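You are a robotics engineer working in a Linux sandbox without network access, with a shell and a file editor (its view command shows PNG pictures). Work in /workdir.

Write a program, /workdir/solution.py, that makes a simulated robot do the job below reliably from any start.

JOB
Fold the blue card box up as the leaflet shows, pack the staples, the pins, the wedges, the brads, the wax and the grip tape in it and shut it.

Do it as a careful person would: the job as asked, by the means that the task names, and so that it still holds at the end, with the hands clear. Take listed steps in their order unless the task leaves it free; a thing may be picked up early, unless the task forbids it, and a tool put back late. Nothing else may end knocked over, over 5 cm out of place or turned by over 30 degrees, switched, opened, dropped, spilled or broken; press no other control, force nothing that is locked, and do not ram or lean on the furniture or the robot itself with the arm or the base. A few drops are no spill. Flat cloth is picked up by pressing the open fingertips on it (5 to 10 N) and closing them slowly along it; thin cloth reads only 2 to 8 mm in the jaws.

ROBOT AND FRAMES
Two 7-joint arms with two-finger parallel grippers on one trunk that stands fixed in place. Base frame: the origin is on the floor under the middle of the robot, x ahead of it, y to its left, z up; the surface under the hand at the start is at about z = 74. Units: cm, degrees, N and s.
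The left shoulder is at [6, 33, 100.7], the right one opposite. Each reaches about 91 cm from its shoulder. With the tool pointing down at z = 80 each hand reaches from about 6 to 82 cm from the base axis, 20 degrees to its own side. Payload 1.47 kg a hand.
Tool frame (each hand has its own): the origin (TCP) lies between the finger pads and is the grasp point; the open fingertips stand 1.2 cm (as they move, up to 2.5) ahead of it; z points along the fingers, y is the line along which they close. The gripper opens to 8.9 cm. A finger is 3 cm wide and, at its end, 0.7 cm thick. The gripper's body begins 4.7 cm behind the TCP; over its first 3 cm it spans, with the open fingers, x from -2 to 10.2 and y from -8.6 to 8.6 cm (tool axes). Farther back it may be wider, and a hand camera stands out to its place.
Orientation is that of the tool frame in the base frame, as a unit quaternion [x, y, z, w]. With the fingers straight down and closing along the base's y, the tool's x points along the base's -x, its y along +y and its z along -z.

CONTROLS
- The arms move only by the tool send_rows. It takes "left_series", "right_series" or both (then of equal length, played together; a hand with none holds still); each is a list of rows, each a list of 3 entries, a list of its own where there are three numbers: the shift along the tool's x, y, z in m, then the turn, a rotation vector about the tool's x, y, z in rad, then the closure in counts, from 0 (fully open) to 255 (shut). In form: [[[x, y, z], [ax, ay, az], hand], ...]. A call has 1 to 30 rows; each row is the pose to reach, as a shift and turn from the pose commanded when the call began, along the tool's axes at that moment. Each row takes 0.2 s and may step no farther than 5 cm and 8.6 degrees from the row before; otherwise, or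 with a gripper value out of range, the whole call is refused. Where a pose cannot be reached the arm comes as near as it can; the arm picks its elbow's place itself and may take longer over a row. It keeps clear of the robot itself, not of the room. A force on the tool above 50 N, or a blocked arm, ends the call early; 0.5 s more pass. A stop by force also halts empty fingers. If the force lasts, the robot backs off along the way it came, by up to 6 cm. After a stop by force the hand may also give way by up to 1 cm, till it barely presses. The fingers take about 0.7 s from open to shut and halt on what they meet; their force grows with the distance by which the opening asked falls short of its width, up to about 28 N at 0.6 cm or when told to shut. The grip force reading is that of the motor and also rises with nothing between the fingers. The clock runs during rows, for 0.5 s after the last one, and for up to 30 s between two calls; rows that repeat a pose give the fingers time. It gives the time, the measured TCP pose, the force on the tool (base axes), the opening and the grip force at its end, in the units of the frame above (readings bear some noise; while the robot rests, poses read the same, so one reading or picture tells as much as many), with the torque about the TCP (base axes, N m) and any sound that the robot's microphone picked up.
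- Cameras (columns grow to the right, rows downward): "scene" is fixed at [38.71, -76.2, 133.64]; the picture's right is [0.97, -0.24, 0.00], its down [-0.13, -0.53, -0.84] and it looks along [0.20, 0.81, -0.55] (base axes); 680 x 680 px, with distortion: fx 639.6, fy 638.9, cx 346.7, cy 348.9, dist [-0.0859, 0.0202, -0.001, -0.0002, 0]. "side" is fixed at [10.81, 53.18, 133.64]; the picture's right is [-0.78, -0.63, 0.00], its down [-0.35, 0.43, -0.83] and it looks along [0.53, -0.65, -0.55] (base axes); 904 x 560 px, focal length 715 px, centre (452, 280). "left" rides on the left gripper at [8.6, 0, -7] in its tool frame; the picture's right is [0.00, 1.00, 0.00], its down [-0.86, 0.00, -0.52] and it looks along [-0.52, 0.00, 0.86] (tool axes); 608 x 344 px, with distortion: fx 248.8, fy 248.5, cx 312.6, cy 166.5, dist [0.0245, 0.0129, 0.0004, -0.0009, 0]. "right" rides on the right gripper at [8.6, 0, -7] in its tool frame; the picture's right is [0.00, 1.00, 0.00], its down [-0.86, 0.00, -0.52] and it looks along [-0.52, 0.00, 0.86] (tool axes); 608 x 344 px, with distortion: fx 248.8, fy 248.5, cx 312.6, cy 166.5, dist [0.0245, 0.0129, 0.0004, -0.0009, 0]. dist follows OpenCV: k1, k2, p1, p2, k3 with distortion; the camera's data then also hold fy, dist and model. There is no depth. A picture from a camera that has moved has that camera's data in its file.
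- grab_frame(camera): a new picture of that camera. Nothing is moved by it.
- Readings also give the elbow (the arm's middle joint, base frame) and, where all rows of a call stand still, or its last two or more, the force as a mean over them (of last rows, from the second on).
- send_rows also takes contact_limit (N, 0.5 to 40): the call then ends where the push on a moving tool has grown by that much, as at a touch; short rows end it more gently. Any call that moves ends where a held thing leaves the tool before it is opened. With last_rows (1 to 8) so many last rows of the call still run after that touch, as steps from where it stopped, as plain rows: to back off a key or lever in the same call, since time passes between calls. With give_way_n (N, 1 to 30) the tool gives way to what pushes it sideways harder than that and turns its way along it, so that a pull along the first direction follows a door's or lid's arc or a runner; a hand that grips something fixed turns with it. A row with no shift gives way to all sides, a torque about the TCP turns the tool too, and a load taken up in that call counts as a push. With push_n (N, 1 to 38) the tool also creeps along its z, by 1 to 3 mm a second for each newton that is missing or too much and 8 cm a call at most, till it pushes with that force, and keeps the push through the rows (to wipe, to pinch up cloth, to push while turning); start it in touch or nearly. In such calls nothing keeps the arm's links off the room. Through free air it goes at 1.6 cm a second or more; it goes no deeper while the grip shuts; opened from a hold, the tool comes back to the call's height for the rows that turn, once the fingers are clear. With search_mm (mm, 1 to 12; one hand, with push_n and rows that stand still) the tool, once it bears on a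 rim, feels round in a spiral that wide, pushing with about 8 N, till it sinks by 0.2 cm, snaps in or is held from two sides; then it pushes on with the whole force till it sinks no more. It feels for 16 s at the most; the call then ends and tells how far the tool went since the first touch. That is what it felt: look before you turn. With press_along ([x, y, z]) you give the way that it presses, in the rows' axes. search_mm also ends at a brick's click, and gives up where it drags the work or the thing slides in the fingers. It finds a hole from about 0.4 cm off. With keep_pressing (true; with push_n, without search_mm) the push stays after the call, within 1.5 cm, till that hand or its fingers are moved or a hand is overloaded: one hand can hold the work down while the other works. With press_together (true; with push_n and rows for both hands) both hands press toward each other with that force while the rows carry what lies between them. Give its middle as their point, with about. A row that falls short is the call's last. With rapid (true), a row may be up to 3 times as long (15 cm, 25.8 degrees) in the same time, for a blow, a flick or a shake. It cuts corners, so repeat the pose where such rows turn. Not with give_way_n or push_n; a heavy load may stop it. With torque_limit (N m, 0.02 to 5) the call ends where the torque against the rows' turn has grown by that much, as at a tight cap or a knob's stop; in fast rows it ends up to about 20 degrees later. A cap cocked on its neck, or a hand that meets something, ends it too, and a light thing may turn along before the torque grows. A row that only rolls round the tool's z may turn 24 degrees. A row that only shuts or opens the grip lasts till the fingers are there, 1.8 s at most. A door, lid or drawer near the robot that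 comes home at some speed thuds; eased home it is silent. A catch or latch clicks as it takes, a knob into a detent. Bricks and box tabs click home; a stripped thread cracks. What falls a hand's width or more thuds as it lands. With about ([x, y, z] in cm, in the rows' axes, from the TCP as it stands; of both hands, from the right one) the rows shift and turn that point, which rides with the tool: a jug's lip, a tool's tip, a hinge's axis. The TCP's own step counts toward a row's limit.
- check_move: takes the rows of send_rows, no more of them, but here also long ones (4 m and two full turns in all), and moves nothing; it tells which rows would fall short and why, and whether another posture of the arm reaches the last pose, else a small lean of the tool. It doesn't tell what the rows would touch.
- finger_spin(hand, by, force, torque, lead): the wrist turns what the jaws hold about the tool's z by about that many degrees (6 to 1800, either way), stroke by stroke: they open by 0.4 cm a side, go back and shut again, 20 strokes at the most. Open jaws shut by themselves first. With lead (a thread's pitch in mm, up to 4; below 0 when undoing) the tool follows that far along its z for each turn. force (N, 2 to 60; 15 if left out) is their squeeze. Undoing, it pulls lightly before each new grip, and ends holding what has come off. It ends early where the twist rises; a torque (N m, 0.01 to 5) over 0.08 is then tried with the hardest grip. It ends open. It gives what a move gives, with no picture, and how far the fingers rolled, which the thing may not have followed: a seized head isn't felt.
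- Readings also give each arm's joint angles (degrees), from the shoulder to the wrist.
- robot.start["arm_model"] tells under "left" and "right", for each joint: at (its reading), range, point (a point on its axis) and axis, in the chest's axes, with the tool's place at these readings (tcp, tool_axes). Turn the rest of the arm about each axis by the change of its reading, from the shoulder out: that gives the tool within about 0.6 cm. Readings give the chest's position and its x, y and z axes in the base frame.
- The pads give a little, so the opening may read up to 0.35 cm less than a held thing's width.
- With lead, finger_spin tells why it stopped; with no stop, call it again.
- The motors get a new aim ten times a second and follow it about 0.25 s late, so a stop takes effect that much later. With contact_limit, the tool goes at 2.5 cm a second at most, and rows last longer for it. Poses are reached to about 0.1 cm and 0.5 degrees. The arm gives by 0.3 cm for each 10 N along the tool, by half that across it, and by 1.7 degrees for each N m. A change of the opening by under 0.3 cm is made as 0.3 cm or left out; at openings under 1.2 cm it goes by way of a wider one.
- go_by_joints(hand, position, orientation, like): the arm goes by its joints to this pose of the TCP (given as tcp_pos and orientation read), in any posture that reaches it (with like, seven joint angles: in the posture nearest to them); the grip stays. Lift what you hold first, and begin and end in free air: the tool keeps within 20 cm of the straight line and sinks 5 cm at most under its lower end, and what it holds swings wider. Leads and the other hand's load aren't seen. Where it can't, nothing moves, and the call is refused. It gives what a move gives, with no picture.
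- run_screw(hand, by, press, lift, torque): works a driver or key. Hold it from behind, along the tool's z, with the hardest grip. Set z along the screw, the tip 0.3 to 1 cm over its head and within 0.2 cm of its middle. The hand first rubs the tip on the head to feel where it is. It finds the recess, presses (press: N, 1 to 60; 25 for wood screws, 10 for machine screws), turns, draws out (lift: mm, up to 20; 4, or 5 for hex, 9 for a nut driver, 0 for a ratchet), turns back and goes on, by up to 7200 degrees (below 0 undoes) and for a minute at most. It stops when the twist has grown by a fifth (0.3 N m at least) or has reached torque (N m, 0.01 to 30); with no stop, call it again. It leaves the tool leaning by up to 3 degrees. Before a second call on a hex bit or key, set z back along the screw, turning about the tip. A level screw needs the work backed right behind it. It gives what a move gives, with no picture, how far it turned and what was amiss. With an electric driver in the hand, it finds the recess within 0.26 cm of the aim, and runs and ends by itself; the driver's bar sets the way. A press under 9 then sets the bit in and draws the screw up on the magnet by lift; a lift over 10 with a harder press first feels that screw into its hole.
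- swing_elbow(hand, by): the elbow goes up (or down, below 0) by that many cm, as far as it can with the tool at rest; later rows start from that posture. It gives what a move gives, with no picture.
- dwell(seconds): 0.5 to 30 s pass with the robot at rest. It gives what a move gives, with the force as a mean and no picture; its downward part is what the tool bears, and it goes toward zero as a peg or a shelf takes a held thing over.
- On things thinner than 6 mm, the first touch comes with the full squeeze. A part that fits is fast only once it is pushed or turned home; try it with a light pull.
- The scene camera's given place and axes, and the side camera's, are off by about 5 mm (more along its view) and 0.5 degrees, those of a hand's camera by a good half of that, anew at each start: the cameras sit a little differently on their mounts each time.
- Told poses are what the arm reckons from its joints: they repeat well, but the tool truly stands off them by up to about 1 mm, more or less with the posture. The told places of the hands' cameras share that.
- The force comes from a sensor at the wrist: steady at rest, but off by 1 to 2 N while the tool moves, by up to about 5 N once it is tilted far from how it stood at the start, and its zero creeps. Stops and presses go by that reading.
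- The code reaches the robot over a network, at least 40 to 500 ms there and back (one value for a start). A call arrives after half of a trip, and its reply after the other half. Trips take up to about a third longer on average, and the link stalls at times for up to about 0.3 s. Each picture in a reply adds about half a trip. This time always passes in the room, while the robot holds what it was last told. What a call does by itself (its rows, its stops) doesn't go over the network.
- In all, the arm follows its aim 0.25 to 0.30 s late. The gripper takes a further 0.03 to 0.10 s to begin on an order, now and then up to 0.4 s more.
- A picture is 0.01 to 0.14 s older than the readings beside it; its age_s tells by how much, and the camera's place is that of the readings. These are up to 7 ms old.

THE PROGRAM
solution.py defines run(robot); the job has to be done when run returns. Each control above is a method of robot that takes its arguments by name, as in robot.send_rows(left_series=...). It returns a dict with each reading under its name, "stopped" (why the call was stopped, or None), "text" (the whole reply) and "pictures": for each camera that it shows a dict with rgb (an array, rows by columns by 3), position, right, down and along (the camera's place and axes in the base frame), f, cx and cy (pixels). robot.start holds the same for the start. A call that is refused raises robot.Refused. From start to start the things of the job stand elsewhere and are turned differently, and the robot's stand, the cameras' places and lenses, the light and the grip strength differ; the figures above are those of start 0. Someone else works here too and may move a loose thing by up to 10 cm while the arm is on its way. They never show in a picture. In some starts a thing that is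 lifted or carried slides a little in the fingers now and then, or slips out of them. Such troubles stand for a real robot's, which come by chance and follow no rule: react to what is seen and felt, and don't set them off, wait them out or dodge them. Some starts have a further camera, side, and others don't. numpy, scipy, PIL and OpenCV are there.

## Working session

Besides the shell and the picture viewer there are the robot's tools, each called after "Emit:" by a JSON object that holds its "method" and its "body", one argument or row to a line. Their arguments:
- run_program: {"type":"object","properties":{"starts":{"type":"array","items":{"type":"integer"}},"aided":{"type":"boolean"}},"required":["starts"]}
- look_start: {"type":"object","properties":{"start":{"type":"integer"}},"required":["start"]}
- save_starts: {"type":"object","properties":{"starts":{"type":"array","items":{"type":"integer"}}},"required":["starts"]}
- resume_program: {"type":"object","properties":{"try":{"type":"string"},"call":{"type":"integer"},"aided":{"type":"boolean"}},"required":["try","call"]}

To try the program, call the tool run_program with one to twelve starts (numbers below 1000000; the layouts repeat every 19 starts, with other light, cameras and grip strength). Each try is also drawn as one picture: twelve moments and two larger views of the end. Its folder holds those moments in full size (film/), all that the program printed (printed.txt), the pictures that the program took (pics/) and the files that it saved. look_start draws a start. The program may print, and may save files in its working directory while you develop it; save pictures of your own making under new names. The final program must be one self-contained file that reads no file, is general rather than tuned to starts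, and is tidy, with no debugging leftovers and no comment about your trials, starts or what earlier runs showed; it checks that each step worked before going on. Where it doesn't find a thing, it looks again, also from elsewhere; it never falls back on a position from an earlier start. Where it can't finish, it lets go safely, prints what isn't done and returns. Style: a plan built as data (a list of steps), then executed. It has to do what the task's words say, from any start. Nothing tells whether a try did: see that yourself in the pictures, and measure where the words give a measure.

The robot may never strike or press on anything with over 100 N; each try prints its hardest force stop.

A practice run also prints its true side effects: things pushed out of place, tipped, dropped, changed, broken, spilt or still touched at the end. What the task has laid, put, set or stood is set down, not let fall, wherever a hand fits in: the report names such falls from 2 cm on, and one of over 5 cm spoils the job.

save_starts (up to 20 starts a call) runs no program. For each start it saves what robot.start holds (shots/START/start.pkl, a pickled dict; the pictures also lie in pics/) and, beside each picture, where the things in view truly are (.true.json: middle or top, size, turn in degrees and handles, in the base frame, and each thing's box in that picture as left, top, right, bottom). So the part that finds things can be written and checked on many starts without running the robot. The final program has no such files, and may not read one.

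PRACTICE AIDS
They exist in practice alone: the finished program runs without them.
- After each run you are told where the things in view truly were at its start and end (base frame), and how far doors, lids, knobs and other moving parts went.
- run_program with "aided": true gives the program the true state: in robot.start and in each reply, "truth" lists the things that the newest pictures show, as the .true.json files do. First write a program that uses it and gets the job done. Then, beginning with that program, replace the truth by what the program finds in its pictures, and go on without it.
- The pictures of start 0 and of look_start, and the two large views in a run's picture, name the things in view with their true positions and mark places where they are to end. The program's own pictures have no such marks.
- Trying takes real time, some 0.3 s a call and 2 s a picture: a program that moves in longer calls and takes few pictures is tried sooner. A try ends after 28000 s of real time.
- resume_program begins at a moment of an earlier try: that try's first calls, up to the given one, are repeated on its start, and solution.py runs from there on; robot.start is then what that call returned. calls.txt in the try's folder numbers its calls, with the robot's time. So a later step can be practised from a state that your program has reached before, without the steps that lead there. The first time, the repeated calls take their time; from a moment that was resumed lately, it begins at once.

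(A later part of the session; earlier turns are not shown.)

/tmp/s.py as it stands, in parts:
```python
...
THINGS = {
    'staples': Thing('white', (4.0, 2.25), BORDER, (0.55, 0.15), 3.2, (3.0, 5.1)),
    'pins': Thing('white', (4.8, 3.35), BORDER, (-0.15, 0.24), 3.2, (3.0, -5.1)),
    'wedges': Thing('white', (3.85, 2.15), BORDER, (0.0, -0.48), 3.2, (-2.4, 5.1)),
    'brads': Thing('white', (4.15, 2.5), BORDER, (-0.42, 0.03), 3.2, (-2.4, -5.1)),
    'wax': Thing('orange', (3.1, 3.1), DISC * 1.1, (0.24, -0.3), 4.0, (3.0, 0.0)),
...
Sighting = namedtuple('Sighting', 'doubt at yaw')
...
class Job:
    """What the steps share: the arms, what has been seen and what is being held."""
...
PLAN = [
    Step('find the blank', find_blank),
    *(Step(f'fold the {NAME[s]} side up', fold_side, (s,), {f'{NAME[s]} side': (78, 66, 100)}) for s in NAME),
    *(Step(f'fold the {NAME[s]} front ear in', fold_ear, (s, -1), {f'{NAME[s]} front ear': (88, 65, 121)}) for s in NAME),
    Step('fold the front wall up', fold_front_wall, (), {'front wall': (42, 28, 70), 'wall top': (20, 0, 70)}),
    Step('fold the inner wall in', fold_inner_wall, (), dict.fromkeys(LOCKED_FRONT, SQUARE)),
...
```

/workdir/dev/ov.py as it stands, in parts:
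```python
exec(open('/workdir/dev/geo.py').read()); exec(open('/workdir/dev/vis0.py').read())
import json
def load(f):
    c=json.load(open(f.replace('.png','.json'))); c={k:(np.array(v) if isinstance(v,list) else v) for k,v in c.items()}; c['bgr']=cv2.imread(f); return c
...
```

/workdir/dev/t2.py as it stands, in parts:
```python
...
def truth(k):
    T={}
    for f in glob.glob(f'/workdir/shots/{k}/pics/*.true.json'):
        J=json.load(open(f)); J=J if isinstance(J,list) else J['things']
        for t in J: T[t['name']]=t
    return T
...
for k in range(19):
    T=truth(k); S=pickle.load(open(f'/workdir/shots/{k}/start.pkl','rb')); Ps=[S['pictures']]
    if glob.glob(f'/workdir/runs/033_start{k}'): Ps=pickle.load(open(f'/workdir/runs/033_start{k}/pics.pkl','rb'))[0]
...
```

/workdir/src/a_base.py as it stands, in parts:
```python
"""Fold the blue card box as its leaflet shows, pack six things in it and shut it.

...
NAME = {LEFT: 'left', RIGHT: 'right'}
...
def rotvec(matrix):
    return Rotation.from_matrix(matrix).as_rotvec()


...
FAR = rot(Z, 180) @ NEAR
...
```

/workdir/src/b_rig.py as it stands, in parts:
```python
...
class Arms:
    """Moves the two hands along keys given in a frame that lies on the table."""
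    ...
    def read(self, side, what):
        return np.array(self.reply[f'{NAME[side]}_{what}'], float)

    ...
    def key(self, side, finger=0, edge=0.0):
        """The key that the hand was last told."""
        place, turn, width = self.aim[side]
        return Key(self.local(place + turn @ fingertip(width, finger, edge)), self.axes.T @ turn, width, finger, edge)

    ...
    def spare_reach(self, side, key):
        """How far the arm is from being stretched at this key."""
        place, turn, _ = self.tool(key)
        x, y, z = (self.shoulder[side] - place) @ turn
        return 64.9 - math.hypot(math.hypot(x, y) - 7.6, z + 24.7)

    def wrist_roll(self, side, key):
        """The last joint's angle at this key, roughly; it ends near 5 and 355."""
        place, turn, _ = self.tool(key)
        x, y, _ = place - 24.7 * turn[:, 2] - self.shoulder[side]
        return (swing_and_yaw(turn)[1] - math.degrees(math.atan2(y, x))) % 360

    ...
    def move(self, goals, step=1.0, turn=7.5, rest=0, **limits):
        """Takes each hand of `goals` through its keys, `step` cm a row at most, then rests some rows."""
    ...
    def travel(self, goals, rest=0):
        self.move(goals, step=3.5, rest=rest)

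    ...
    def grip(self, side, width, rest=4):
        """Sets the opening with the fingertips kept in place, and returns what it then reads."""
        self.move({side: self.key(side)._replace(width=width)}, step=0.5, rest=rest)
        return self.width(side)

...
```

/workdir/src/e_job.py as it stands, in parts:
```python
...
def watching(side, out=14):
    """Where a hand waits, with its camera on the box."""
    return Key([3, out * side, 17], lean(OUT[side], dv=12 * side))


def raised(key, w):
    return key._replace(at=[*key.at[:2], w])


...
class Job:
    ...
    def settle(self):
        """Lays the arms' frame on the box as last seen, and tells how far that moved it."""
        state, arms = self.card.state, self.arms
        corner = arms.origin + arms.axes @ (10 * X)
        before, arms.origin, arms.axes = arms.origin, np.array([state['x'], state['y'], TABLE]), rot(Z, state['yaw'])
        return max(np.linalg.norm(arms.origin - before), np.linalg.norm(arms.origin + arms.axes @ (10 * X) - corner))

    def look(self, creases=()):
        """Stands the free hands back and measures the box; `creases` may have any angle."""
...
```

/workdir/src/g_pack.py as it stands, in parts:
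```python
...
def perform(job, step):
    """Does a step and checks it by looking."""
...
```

```bash
cd /workdir/src; wc -l *.py; cat > /workdir/dev/mock.py <<'E'
import pickle,glob,json,sys,os
for f in sorted(glob.glob('/workdir/src/[a-z]_*.py')): exec(open(f).read())
from scipy.spatial import cKDTree
G={}; exec(open('/workdir/dev/geo.py').read(),G)
def truth(k):
    T={}
    for f in glob.glob(f'/workdir/shots/{k}/pics/*.true.json'):
        J=json.load(open(f)); J=J if isinstance(J,list) else J['things']
        for t in J: T[t['name']]=t
    return T
class R:
    Refused=KeyError
    def dwell(s,**k): pass
cloud={}
def pts(aim):
    w=round(aim[2]*2)/2
    if w not in cloud: cloud[w]=np.vstack(list(G['gripper'](w).values()))[::7]
    return cloud[w]@aim[1].T+aim[0]
def play(self,paths,limits):
    for i in range(len(next(iter(paths.values())))):
        for s,p in paths.items():
            a,b=self.aim[s],p[i]; self.aim[s]=b
            if np.linalg.norm(a[0]-b[0])>4.95 or np.degrees(np.linalg.norm(rotvec(a[1].T@b[1])))>8.5: LOG['bad']=LOG.get('bad',0)+1
            k=self.key(s); LOG['reach']=min(LOG.get('reach',99),self.spare_reach(s,k)); LOG['roll']=max(LOG.get('roll',0),abs(self.wrist_roll(s,k)-180))
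        if i%3==0: LOG['gap']=min(LOG.get('gap',99),cKDTree(pts(self.aim[1])).query(pts(self.aim[-1]),distance_upper_bound=8)[0].min())
        LOG['rows']=LOG.get('rows',0)+1
    return False
Arms.play=play; Arms.pose=lambda s,side:s.aim[side][:2] if hasattr(s,'aim') else (np.array([45.,20*side,104]),FAR)
Arms.width=lambda s,side:(s.aim[side][2]+.5*(2<s.aim[side][2]<3.6) if hasattr(s,'aim') else 0); Arms.bear=lambda s,side,f,low:(s.move({side:raised(s.key(side),low+.5)}),True)[1]
Job.glance=lambda s,sides=NAME:[None]*3; Job.view=lambda s,c:None
Job.pinch=lambda s,side,key,t:(s.arms.move({side:key}),s.arms.grip(side,0))
Job.look=lambda s,c=():s.arms.travel({side:watching(side) for side in NAME if side!=s.lid_hand})
for k in map(int,sys.argv[1:]) if sys.argv[1:] else range(19):
    T=truth(k); r=R(); r.start=pickle.load(open(f'/workdir/shots/{k}/start.pkl','rb')); job=Job(r); b=T['blue card box']
    job.card.state.update(x=b['centre'][0],y=b['centre'][1],yaw=b['yaw']+90); job.settle(); LOG={}
    TH={n:[Sighting(0,np.array(T[n]['centre'])+[0,0,.9],T[n]['yaw'])] if n in T else [] for n in THINGS}; job.things={n:list(v) for n,v in TH.items()}
    sightings=lambda v,level=0:TH if level==0 else {n:[Sighting(0,job.arms.origin+job.arms.axes@[*t.slot,2],0)] for n,t in THINGS.items()}
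    job.look(); out=[]; rows=0
    for st in PLAN[1:]:
        LOG={}
        if st.action is pack and not TH[st.details[0]]: continue
        try: perform(job,st)
        except Failed as e: out.append(f'{st.title}: {e}'); continue
        rows+=LOG['rows']
        bad=[f'{n}={LOG[n]:.0f}' for n,c in(('bad','bad' in LOG),('reach',LOG['reach']<2.5),('roll',LOG['roll']>168),('gap',LOG['gap']<(2.5 if k==17 else 1))) if c]
        if bad: out.append(st.title[5:].replace('the ','')+':'+','.join(bad))
    print(k,rows,' | '.join(out),flush=True)
E
cd ../dev; python3 mock.py
```

```text
   69 a_base.py
  160 b_rig.py
  191 c_card.py
   80 d_things.py
  154 e_job.py
  249 f_fold.py
  227 g_pack.py
 1130 total
0 2234 left side up:gap=1 | right side up:gap=1 | front wall up:reach=1 | fold the inner wall in: the left arm does not reach far enough
1 2370 left side up:gap=1 | right side up:gap=1 | wedges:reach=1
2 2379 left side up:gap=1 | right side up:gap=1 | wax:reach=2
3 2357 left side up:gap=1 | right side up:gap=1 | left back ear in:reach=2 | one wing in:reach=1
4 2334 left side up:gap=1 | right side up:gap=1
5 2384 left side up:gap=1 | right side up:gap=1
6 2370 left side up:gap=1 | right side up:gap=1
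7 2362 left side up:gap=1 | right side up:gap=1 | front wall up:roll=176 | inner wall in:roll=180
8 2348 left side up:gap=1 | right side up:gap=1
9 2355 left side up:gap=1 | right side up:gap=1 | inner wall in:roll=169 | pins:roll=175
10 2357 left side up:gap=1 | right side up:gap=1
11 2324 left side up:gap=1 | right side up:gap=1 | right back ear in:roll=170 | tuck in:roll=170
12 2208 left side up:gap=1 | right side up:gap=1 | front wall up:reach=1 | inner wall in:reach=1 | pack the wedges: the left arm does not reach far enough
13 2054 left side up:gap=1 | right side up:gap=1 | right front ear in:reach=2 | fold the front wall up: the left arm does not reach far enough | fold the inner wall in: the left arm does not reach far enough
14 2338 left side up:gap=1 | right side up:gap=1 | one wing in:reach=2
15 2347 left side up:gap=1 | right side up:gap=1 | right back ear in:roll=169 | tuck in:roll=169
16 2345 left side up:gap=1 | right side up:gap=1
17 2382 left side up:gap=1 | right side up:gap=1 | inner wall in:roll=174,gap=2
18 2364 left side up:gap=1 | right side up:gap=1 | front wall up:roll=173 | inner wall in:roll=180
```

```bash
cd /workdir; wc -l src/*.py; cat src/a_base.py src/b_rig.py
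```

```text
   69 src/a_base.py
  160 src/b_rig.py
  191 src/c_card.py
   80 src/d_things.py
  154 src/e_job.py
  249 src/f_fold.py
  227 src/g_pack.py
 1130 total
"""Fold the blue card box as its leaflet shows, pack six things in it and shut it.

Lengths are in cm, angles in degrees, forces in N.  Most places are given in the box's frame:
the origin is on the table under the middle of its floor, u points to the lid, v to the left
and w up.  A side is 1 (left) or -1 (right), for the hands as for the flaps.
"""
import math
import re
from collections import namedtuple

import cv2
import numpy as np
from scipy.ndimage import map_coordinates
from scipy.spatial.transform import Rotation

TABLE = 74.0
LEFT, RIGHT = 1, -1
NAME = {LEFT: 'left', RIGHT: 'right'}
X, Y, Z = np.eye(3)


class Failed(Exception):
    """A step did not go as it should."""


# ---------------------------------------------------------------------------- geometry

def unit(vector):
    return vector / np.linalg.norm(vector, axis=-1, keepdims=True)


def cos_sin(angle):
    return math.cos(math.radians(angle)), math.sin(math.radians(angle))


def rot(axis, angle):
    c, s = cos_sin(angle)
    x, y, z = axis
    return c * np.eye(3) + s * np.array([[0, -z, y], [z, 0, -x], [-y, x, 0]]) + (1 - c) * np.outer(axis, axis)


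def rotvec(matrix):
    return Rotation.from_matrix(matrix).as_rotvec()


def from_rotvec(vector):
    return Rotation.from_rotvec(vector).as_matrix()


def lean(turn, du=0, dv=0):
    """The tool orientation `turn` with the wrist leant toward +u and +v by these angles."""
    return rot(Y, du) @ rot(X, -dv) @ turn


# The tool pointing down, named after where its camera stands.
NEAR = np.diag([-1.0, 1.0, -1.0])
FAR = rot(Z, 180) @ NEAR
OUT = {side: rot(Z, -90 * side) @ NEAR for side in NAME}


def swing_and_yaw(turn):
    """Splits a tool orientation into a lean (rotation vector) and a yaw from NEAR."""
    axis = np.cross(-Z, turn[:, 2])
    size = np.linalg.norm(axis)
    swing = axis * math.atan2(size, -turn[2, 2]) / max(size, 1e-9)
    upright = from_rotvec(swing).T @ turn @ NEAR
    return swing, math.degrees(math.atan2(upright[1, 0], upright[0, 0]))


# ---------------------------------------------------------------------------- the arms

# A pose to pass through.  `at` is a point of the fingertips: on the gripping face of `finger`
# (+1 or -1 along the tool's y; 0 is between the two), `edge` cm across it along the tool's x.
Key = namedtuple('Key', 'at turn width finger edge', defaults=(0.0, 0, 0.0))

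WIDTHS = (0, 0.6, 1.2, 1.87, 2.6, 3.69, 4.68, 5.8, 6.81, 7.88, 8.89)
COUNTS = (255, 238, 220, 200, 180, 150, 120, 90, 60, 30, 0)
EASY_JOINTS = [30, 10, 0, 120, 0, 50, 20]


def fingertip(width, finger=0, edge=0.0):
    """A fingertip point in the tool's frame; the fingers move forward as they close."""
    return np.array([edge, finger * width / 2, math.sqrt(5.5 ** 2 - (width / 2 - 0.9) ** 2) - 3.0])


class Arms:
    """Moves the two hands along keys given in a frame that lies on the table."""

    def __init__(self, robot):
        self.robot = robot
        self.reply = robot.start
        self.origin, self.axes = np.array([45.0, 0.0, TABLE]), np.eye(3)
        self.aim = {side: (*self.pose(side), self.width(side)) for side in NAME}
        self.shoulder = {side: np.array(robot.start['chest position']) + [6, 33 * side, 0] for side in NAME}

    def read(self, side, what):
        return np.array(self.reply[f'{NAME[side]}_{what}'], float)

    def pose(self, side):
        return self.read(side, 'tcp_pos'), Rotation.from_quat(self.read(side, 'orientation')).as_matrix()

    def width(self, side):
        return float(self.read(side, 'gripper_width'))

    def force(self, side):
        steady = f'{NAME[side]}_mean force' in self.reply
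        return self.read(side, 'mean force' if steady else 'contact_force') @ self.axes

    def local(self, point):
        return (point - self.origin) @ self.axes

    def tip(self, side, finger=0, edge=0.0):
        """Where the fingertips are measured to be."""
        place, turn = self.pose(side)
        return self.local(place + turn @ fingertip(self.width(side), finger, edge))

    def key(self, side, finger=0, edge=0.0):
        """The key that the hand was last told."""
        place, turn, width = self.aim[side]
        return Key(self.local(place + turn @ fingertip(width, finger, edge)), self.axes.T @ turn, width, finger, edge)

    def tool(self, key):
        turn = self.axes @ key.turn
        return self.origin + self.axes @ key.at - turn @ fingertip(*key[2:]), turn, key.width

    def spare_reach(self, side, key):
        """How far the arm is from being stretched at this key."""
        place, turn, _ = self.tool(key)
        x, y, z = (self.shoulder[side] - place) @ turn
        return 64.9 - math.hypot(math.hypot(x, y) - 7.6, z + 24.7)

    def wrist_roll(self, side, key):
        """The last joint's angle at this key, roughly; it ends near 5 and 355."""
        place, turn, _ = self.tool(key)
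        x, y, _ = place - 24.7 * turn[:, 2] - self.shoulder[side]
        return (swing_and_yaw(turn)[1] - math.degrees(math.atan2(y, x))) % 360

    def leg(self, side, start, end, step, turn):
        """Tool poses from one key to the next; a wide turn goes the way that the wrist can."""
        (swing0, yaw0), (swing1, yaw1) = swing_and_yaw(start.turn), swing_and_yaw(end.turn)
        roll = (yaw1 - yaw0 + 180) % 360 - 180
        if abs(roll) > 20:
            roll += 360 * round((self.wrist_roll(side, end) - self.wrist_roll(side, start) - roll) / 360)

        def between(t):
            return self.tool(end._replace(
                at=start.at + t * (np.array(end.at) - start.at), width=start.width + t * (end.width - start.width),
                turn=from_rotvec(swing0 + t * (swing1 - swing0)) @ rot(Z, yaw0 + t * roll) @ NEAR))

        (place0, turn0, _), (place1, turn1, _) = between(0.45), between(0.55)
        way = max(np.linalg.norm(end.at - start.at), 10 * np.linalg.norm(place1 - place0))
        count = math.ceil(max(1, way / step, 10 * math.degrees(np.linalg.norm(rotvec(turn0.T @ turn1))) / turn))
        return [between((k + 1) / count) for k in range(count)]

    def move(self, goals, step=1.0, turn=7.5, rest=0, **limits):
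        """Takes each hand of `goals` through its keys, `step` cm a row at most, then rests some rows."""
        paths = {}
        for side, keys in goals.items():
            paths[side], (place, turned, width) = [], self.aim[side]
            for key in [keys] if isinstance(keys, Key) else keys:
                if self.spare_reach(side, key) < 0.5:
                    raise Failed(f'the {NAME[side]} arm does not reach far enough')
                at = self.local(place + turned @ fingertip(width, key.finger, key.edge))
                paths[side] += self.leg(side, Key(at, self.axes.T @ turned, width, *key[3:]), key, step, turn)
                place, turned, width = paths[side][-1]
        length = max(map(len, paths.values())) + rest
        return self.play({side: path + path[-1:] * (length - len(path)) for side, path in paths.items()}, limits)

    def travel(self, goals, rest=0):
        self.move(goals, step=3.5, rest=rest)

    def play(self, paths, limits):
        """Sends the paths as rows.  Tells whether a touch ended them early."""
        done, length = 0, len(next(iter(paths.values())))
        while done < length:
            series = {}
            for side, path in paths.items():
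                place, turn, _ = self.aim[side]
                series[f'{NAME[side]}_series'] = [
                    [((p - place) @ turn / 100).tolist(), rotvec(turn.T @ r).tolist(), round(np.interp(w, WIDTHS, COUNTS))]
                    for p, r, w in path[done:done + 30]]
            self.reply = self.robot.send_rows(**series, **limits)
            stop = self.reply['stopped'] or next((key for key in self.reply if 'out of reach' in key), '')
            if not stop:
                done = min(done + 30, length)
                self.aim.update({side: path[done - 1] for side, path in paths.items()})
                continue
            row = re.search(r'row (\d+)', stop)
            done += int(row.group(1)) - 1 if row else 0
            wanted = dict(self.aim)
            wanted.update({side: path[done] for side, path in paths.items()})
            for side in NAME if 'measured one' in stop else paths:
                self.aim[side] = (*self.pose(side), wanted[side][2])
            if 'left the tool' in stop:
                self.move({side: Key(self.local(p + r @ fingertip(w)), self.axes.T @ r, w) for side, (p, r, w) in wanted.items()})
                done += 1
            elif limits and self.reply['stopped'] and 'measured one' not in stop:
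                return True
            else:
                raise Failed(stop)
        return False

    def shift(self, side, by, **how):
        key = self.key(side)
        return self.move({side: key._replace(at=key.at + by)}, **how)

    def bear(self, side, force, lowest):
        """Lowers a hand that hangs free until it presses with `force`, but not below w = `lowest`."""
        free = self.force(side)[2]
        for _ in range(10):
            missing, room = force + free - self.force(side)[2], self.key(side).at[2] - lowest
            if missing < 0.2 * force or room < 0.02:
                break
            self.shift(side, -Z * min(room, max(0.12, missing / 26)), step=0.3, rest=3)
        return missing < 0.5 * force

    def grip(self, side, width, rest=4):
        """Sets the opening with the fingertips kept in place, and returns what it then reads."""
        self.move({side: self.key(side)._replace(width=width)}, step=0.5, rest=rest)
        return self.width(side)

    def unwind(self, side, key):
        """Goes to a key in free air by the joints, which brings the arm into an easy posture."""
        place, turn, _ = self.tool(key._replace(width=self.aim[side][2]))
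        self.reply = self.robot.go_by_joints(hand=NAME[side], position=place.tolist(), like=EASY_JOINTS,
                                             orientation=Rotation.from_matrix(turn).as_quat().tolist())
        self.aim[side] = (place, turn, self.aim[side][2])
```

```bash
cd /workdir; cat src/c_card.py src/d_things.py
```

```text
# ---------------------------------------------------------------------------- pictures

class View:
    """One picture.  `mount` corrects its camera's place (cm) and turn (degrees), in the camera's axes."""

    def __init__(self, picture, camera):
        self.camera, self.picture = camera, picture
        self.rgb = np.asarray(picture['rgb'], np.float32)
        red, _, blue = np.moveaxis(self.rgb, 2, 0)
        self.blueness = blue - red
        self.dark = self.rgb.max(2) < 62
        is_blue = self.blueness > 0.18 * (blue + red) + 6
        self.evidence = np.where(is_blue, 1, np.where(self.dark, 0, -1)).astype(np.float32)
        self.remount(np.zeros(6))

    def remount(self, mount):
        axes = np.array([self.picture[name] for name in ('right', 'down', 'along')]).T
        self.eye = self.picture['position'] + axes @ mount[:3]
        self.axes = axes @ from_rotvec(np.radians(mount[3:]))

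    def project(self, points):
        """Pixels of points of the base frame; those behind the camera come to lie far outside."""
        x, y, z = np.moveaxis((points - self.eye) @ self.axes, -1, 0)
        x, y = x / np.maximum(z, 0.5), y / np.maximum(z, 0.5)
        k1, k2, p1, p2, _ = self.picture.get('dist', np.zeros(5))
        r2 = np.minimum(x * x + y * y, 2.5)
        gain = 1 + r2 * (k1 + r2 * k2) + 2 * np.clip(p1 * y + p2 * x, -0.01, 0.01)
        return np.stack([self.picture['cx'] + self.picture['f'] * (x * gain + p2 * r2),
                         self.picture['cy'] + self.picture.get('fy', self.picture['f']) * (y * gain + p1 * r2)], -1)

    def cover(self, outlines):
        mask = np.zeros(self.dark.shape, np.uint8)
        for outline in outlines:
            cv2.fillPoly(mask, [np.round(outline * 8).astype(np.int32)], 1, shift=3)
        return mask


def sample(image, pixels, outside=0.0):
    """The picture's values at these pixels, interpolated."""
    return map_coordinates(image, [pixels[..., 1], pixels[..., 0]], np.float32, order=1, cval=outside)


# ---------------------------------------------------------------------------- the card

def both_sides(*corners):
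    return [*corners, *((u, -v) for u, v in reversed(corners))]


# The flat blank: each panel's parent, a point and the axis of its crease, and its outline.
PANELS = {
    'floor': (None, (0, 0), Y, both_sides((-6.9, 8.65), (6.9, 8.65))),
    'front wall': ('floor', (-6.9, 0), Y, both_sides((-11.7, 8.6), (-6.9, 8.6))),
    'wall top': ('front wall', (-11.7, 0), Y, both_sides((-12.33, 8.3), (-11.7, 8.3))),
    'inner wall': ('wall top', (-12.33, 0), Y, both_sides(
        (-16.8, 2.9), (-17.15, 2.9), (-17.15, 6.4), (-16.8, 6.4), (-16.8, 8.05), (-12.33, 8.05))),
    'back wall': ('floor', (6.9, 0), -Y, both_sides((6.9, 8.6), (11.7, 8.6))),
    'lid': ('back wall', (11.7, 0), -Y, both_sides((11.7, 8.15), (24.45, 8.15))),
    'tuck': ('lid', (24.45, 0), -Y, both_sides((24.45, 7.6), (28.3, 6.5))),
}
for _side, _name in NAME.items():
    for _part, _parent, _crease, _axis, _outline in (
            ('side', 'floor', (0, 8.65), X * _side, [(-6.6, 8.65), (-6.6, 13.35), (6.6, 13.35), (6.6, 8.65)]),
            ('front ear', f'{_name} side', (-6.6, 0), Y,
             [(-6.6, 8.9), (-12.45, 8.9), (-12.45, 12.1), (-10.5, 13.15), (-6.6, 13.15)]),
            ('back ear', f'{_name} side', (6.6, 0), -Y,
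             [(6.6, 8.9), (12.05, 8.9), (12.05, 12.1), (10.1, 13.15), (6.6, 13.15)]),
            ('wing', 'lid', (0, 8.15), X * _side,
             [(12.4, 8.15), (12.8, 9.5), (14.3, 10.95), (16.7, 12.1), (22.2, 12.1), (23.7, 8.15)])):
        PANELS[f'{_name} {_part}'] = (_parent, np.multiply(_crease, (1, _side)), _axis, np.multiply(_outline, (1, _side)))
CREASES = list(PANELS)[1:]


def along_outline(corners, step=0.6):
    """Points along an outline, each followed by one a little farther on."""
    corners, points = np.array(corners, float), []
    for start, end in zip(corners, np.roll(corners, -1, 0)):
        for t in np.linspace(0, 1, math.ceil(np.linalg.norm(end - start) / step), endpoint=False):
            points += [start + t * (end - start), start + t * (end - start) + 0.1 * unit(end - start)]
    return np.pad(points, ((0, 0), (0, 1)))


RIMS = {name: along_outline(panel[3]) for name, panel in PANELS.items()}


def panel_frames(state):
    """The turn and shift that take each panel from the flat blank to the base frame."""
    frames = {'floor': (rot(Z, state['yaw']), np.array([state['x'], state['y'], TABLE + 0.15]))}
    for name in CREASES:
        parent, crease, axis, _ = PANELS[name]
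        (turn, shift), fold, pivot = frames[parent], rot(axis, state[name]), np.array([*crease, 0.0])
        frames[name] = (turn @ fold, shift + turn @ (pivot - fold @ pivot))
    return frames


def outlines(frames, view):
    """The pixels of the panels' rims, on the faces that the camera sees."""
    faces = [RIMS[name] @ turn.T + shift + turn[:, 2] * math.copysign(0.15, (view.eye - shift) @ turn[:, 2])
             for name, (turn, shift) in frames.items()]
    return np.split(view.project(np.vstack(faces)), np.cumsum([len(face) for face in faces[:-1]]))


def find_edges(frames, view, reach):
    """Pairs points of the model's silhouette with the blue's edge, at most `reach` pixels across.

    Returns their numbers, their outward directions, the edge's pixels and how many were sought.
    """
    rims = outlines(frames, view)
    mask, pixels = view.cover(rims), np.vstack(rims)
    at, normal = pixels[::2], unit((pixels[1::2] - pixels[::2]) @ [[0, 1], [-1, 0]] + 1e-9)
    normal *= np.where(sample(mask, at + 3 * normal) > 0.5, -1, 1)[:, None]
    inner, close, outer = (sample(mask, at + k * normal, 0.5) for k in (-3, 1.7, 6))
    hidden = sample(view.evidence, at - 4 * normal) == 0
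    numbers = np.flatnonzero((inner > 0.9) & (close < 0.4) & (outer < 0.1) & ~hidden)
    at, normal, steps = at[numbers], normal[numbers], np.arange(-reach, reach + 0.1, 0.25)

    def line(image, shift):
        return sample(image, at[:, None] + (steps + shift)[:, None] * normal[:, None])

    drop = line(view.blueness, -1.2) - line(view.blueness, 1.2)
    drop *= (line(view.evidence, -2.5) > 0.5) & (line(view.evidence, 5) < -0.5)
    best = np.argmax(drop * (1 - 0.3 * (steps / reach) ** 2), 1)
    found = (drop[np.arange(len(best)), best] > 15) & (np.abs(steps[best]) < reach)
    return 2 * numbers[found], normal[found], (at + steps[best][:, None] * normal)[found], len(numbers)


class Card:
    """Where the box is and how far each crease is folded, as the pictures show it."""

    def __init__(self):
        self.state = {'x': 45.0, 'y': 0.0, 'yaw': 0.0, **dict.fromkeys(CREASES, 0.0)}
        self.mounts = {camera: np.zeros(6) for camera in (*NAME.values(), 'scene')}

    def search(self, views, span, swing):
        """Tries places all round the present one, and keeps the one that lies most on blue."""
        frames = panel_frames({**self.state, 'x': 0, 'y': 0, 'yaw': 0})
        points = np.vstack([(0.75 * RIMS[name] + 0.25 * RIMS[name].mean(0))[::14] @ turn.T + shift
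                            for name, (turn, shift) in frames.items()])
        steps = np.arange(-span, span + 0.1, 1.2)
        places = np.array([[self.state['x'] + x, self.state['y'] + y, 0] for x in steps for y in steps])
        yaws = self.state['yaw'] + np.arange(-swing, swing + 0.1, 5)
        scores = np.array([sum(sample(view.evidence, view.project(places[:, None] + points @ rot(Z, yaw).T)).sum(1)
                               for view in views) for yaw in yaws])
        i, j = np.unravel_index(scores.argmax(), scores.shape)
        self.state.update(x=places[j, 0], y=places[j, 1], yaw=yaws[i])

    def agreement(self, views, **changes):
        frames = panel_frames({**self.state, **changes})
        return sum(cv2.sumElems(view.evidence * view.cover(outlines(frames, view)))[0] for view in views)

    def scan(self, views, crease):
        """Sets a crease to the angle whose silhouette agrees best; where many do, near the present one."""
        present = self.state[crease]
        self.state[crease] = max(range(0, 121, 6), key=lambda angle: (
            self.agreement(views, **{crease: angle}) - 2 * abs(angle - present)))

    def fit(self, views, loose=(), calibrate=False):
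        """Fits the place, the `loose` creases and maybe the cameras' mounts to the blue's edges.

        Returns the share of the silhouette that then lies on such an edge.
        """
        names = ['x', 'y', 'yaw', *loose]
        start = np.array([*(self.state[name] for name in names), *np.concatenate(list(self.mounts.values()))])
        slack = np.array([3, 3, 10] + [12] * len(loose) + [0.2, 0.2, 0.5, 0.2, 0.2, 0.2] * 2 + [0.5] * 6)
        free = len(start) if calibrate else len(names)

        def apply(values):
            self.state.update(zip(names, values))
            self.mounts = dict(zip(self.mounts, values[len(names):].reshape(-1, 6)))
            for view in views:
                view.remount(self.mounts[view.camera])
            return panel_frames(self.state)

        def misses(values):
            frames = apply(values)
            return np.concatenate([((np.vstack(outlines(frames, view))[numbers] - edge) * normal).sum(1)
                                   for view, (numbers, normal, edge, _) in zip(views, pairs)])

        values = start.copy()
        for reach in (16, 12, 8, 6, 4, 3):
            frames = apply(values)
            pairs = [find_edges(frames, view, reach) for view in views]
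            miss = misses(values)
            slope = np.array([(misses(values + 0.01 * d) - miss) / 0.01 for d in np.eye(len(start))[:free]]).T
            change, hold = np.zeros(free), 4 / slack[:free] ** 2
            for _ in range(8):
                weighted = slope.T / (1 + ((miss + slope @ change) / (reach / 4)) ** 2) ** 2
                change = -np.linalg.solve(weighted @ slope + np.diag(hold), weighted @ miss + hold * (values - start)[:free])
            values[:free] += change
        return np.sum(np.abs(misses(values)) < 1.8) / max(40, sum(pair[3] for pair in pairs))


# ---------------------------------------------------------------------------- the six things

HEIGHT = 1.8
DISC = np.array([cos_sin(angle) for angle in range(0, 360, 15)])
BORDER = DISC / np.abs(DISC / (2.1, 1.4)).max(1, keepdims=True)

# Each thing shows as a `patch` of some `size`.  Along its `ring` it has a `tint`: how much redder and
# bluer than the table it is there.  The fingers grip it by its `width` and set it down at its `slot`.
Thing = namedtuple('Thing', 'patch size ring tint width slot')
THINGS = {
    'staples': Thing('white', (4.0, 2.25), BORDER, (0.55, 0.15), 3.2, (3.0, 5.1)),
    'pins': Thing('white', (4.8, 3.35), BORDER, (-0.15, 0.24), 3.2, (3.0, -5.1)),
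    'wedges': Thing('white', (3.85, 2.15), BORDER, (0.0, -0.48), 3.2, (-2.4, 5.1)),
    'brads': Thing('white', (4.15, 2.5), BORDER, (-0.42, 0.03), 3.2, (-2.4, -5.1)),
    'wax': Thing('orange', (3.1, 3.1), DISC * 1.1, (0.24, -0.3), 4.0, (3.0, 0.0)),
    'grip tape': Thing('black', (4.2, 4.1), DISC * 1.7, (-0.1, 0.22), 4.0, (-2.4, 0.0)),
}
Sighting = namedtuple('Sighting', 'doubt at yaw')


def tints(view):
    """How much redder, bluer and brighter than the table's wood each pixel is, as logarithms."""
    red, green, blue = np.moveaxis(np.log(cv2.GaussianBlur(view.rgb, (0, 0), 0.7) + 10), 2, 0)
    wood = (np.abs(red - green - 0.22) < 0.16) & (np.abs(green - blue - 0.33) < 0.2) & ~view.dark
    return [value - np.median(value[wood] if wood.any() else value) for value in (red - green, blue - green, green)]


def on_level(view, pixels, height):
    """The points at this height over the table that the pixels show."""
    lens = view.picture
    matrix = np.array([[lens['f'], 0, lens['cx']], [0, lens['f'], lens['cy']], [0, 0, 1]])
    flat = cv2.undistortPoints(np.asarray(pixels, float).reshape(-1, 1, 2), matrix, lens.get('dist'))[:, 0]
    rays = np.pad(flat, ((0, 0), (0, 1)), constant_values=1) @ view.axes.T
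    return view.eye + rays * (TABLE + height - view.eye[2]) / np.minimum(rays[:, 2:], -0.05)


def patches(view, mask, height):
    """The middle, size and direction of each whole patch of a mask, taken to lie at this height."""
    mask = cv2.morphologyEx(mask.astype(np.uint8), cv2.MORPH_CLOSE, np.ones((3, 3), np.uint8))
    mask = cv2.morphologyEx(mask, cv2.MORPH_OPEN, np.ones((3, 3), np.uint8))
    for contour in cv2.findContours(mask, cv2.RETR_LIST, cv2.CHAIN_APPROX_SIMPLE)[0]:
        whole = np.all((contour > 1) & (contour < np.array(mask.shape[::-1]) - 2))
        if whole and cv2.contourArea(contour, oriented=True) < -40:
            middle, size, yaw = cv2.minAreaRect(on_level(view, contour, height)[:, :2].astype(np.float32))
            yield middle, np.sort(size)[::-1], yaw + 90 * (size[0] < size[1])


def sightings(view, level=0.0):
    """The places where a picture may show each thing, if that stands `level` cm over the table."""
    red, blue, bright = tints(view)
    grey = (np.abs(blue - 0.27) < 0.18) & (np.abs(red + 0.16) < 0.21)
    masks = {'white': grey & (bright > 0),
             'orange': (red - blue > 0.14) & (red > -0.02) & (blue < -0.07) & (bright > -0.4),
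             'black': (bright < -0.5) & (blue > 0) & (red > -0.33)}

    def doubt(thing, top, size, yaw):
        def along(image, ring):
            return sample(image, view.project(top + np.pad(ring, ((0, 0), (0, 1))) @ rot(Z, yaw).T))

        doubts = [*(size - thing.size) / 0.9,
                  *(np.median([along(red, thing.ring), along(blue, thing.ring)], 1) - thing.tint) / 0.4,
                  2.5 * along(grey & (bright > -0.7), 4 * DISC).mean()]
        if thing.patch == 'orange':  # A tin has no hole.
            doubts.append(3 * min(0, along(bright, 0.3 * DISC).mean() - along(bright, thing.ring).mean()))
        if thing.patch == 'black':  # A roll's side draws its patch out, and its core is as brown as the table.
            slant = np.linalg.norm((top - view.eye)[:2]) / (view.eye - top)[2]
            doubts[0] -= np.clip(doubts[0], 0, 2 * slant)
            doubts.append(6 * max(0, np.median(along(blue, 0.8 * DISC))))
        return np.linalg.norm(doubts)

    found = {name: [] for name in THINGS}
    for patch, mask in masks.items():
        for middle, size, yaw in patches(view, mask, level + HEIGHT * (0.6 if patch == 'black' else 1)):
            top = np.array([*middle, TABLE + level + HEIGHT])
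            least, name = min((doubt(thing, top, size, yaw), name) for name, thing in THINGS.items() if thing.patch == patch)
            if least < 1.4:
                found[name].append(Sighting(least, top, yaw))
    return found
```

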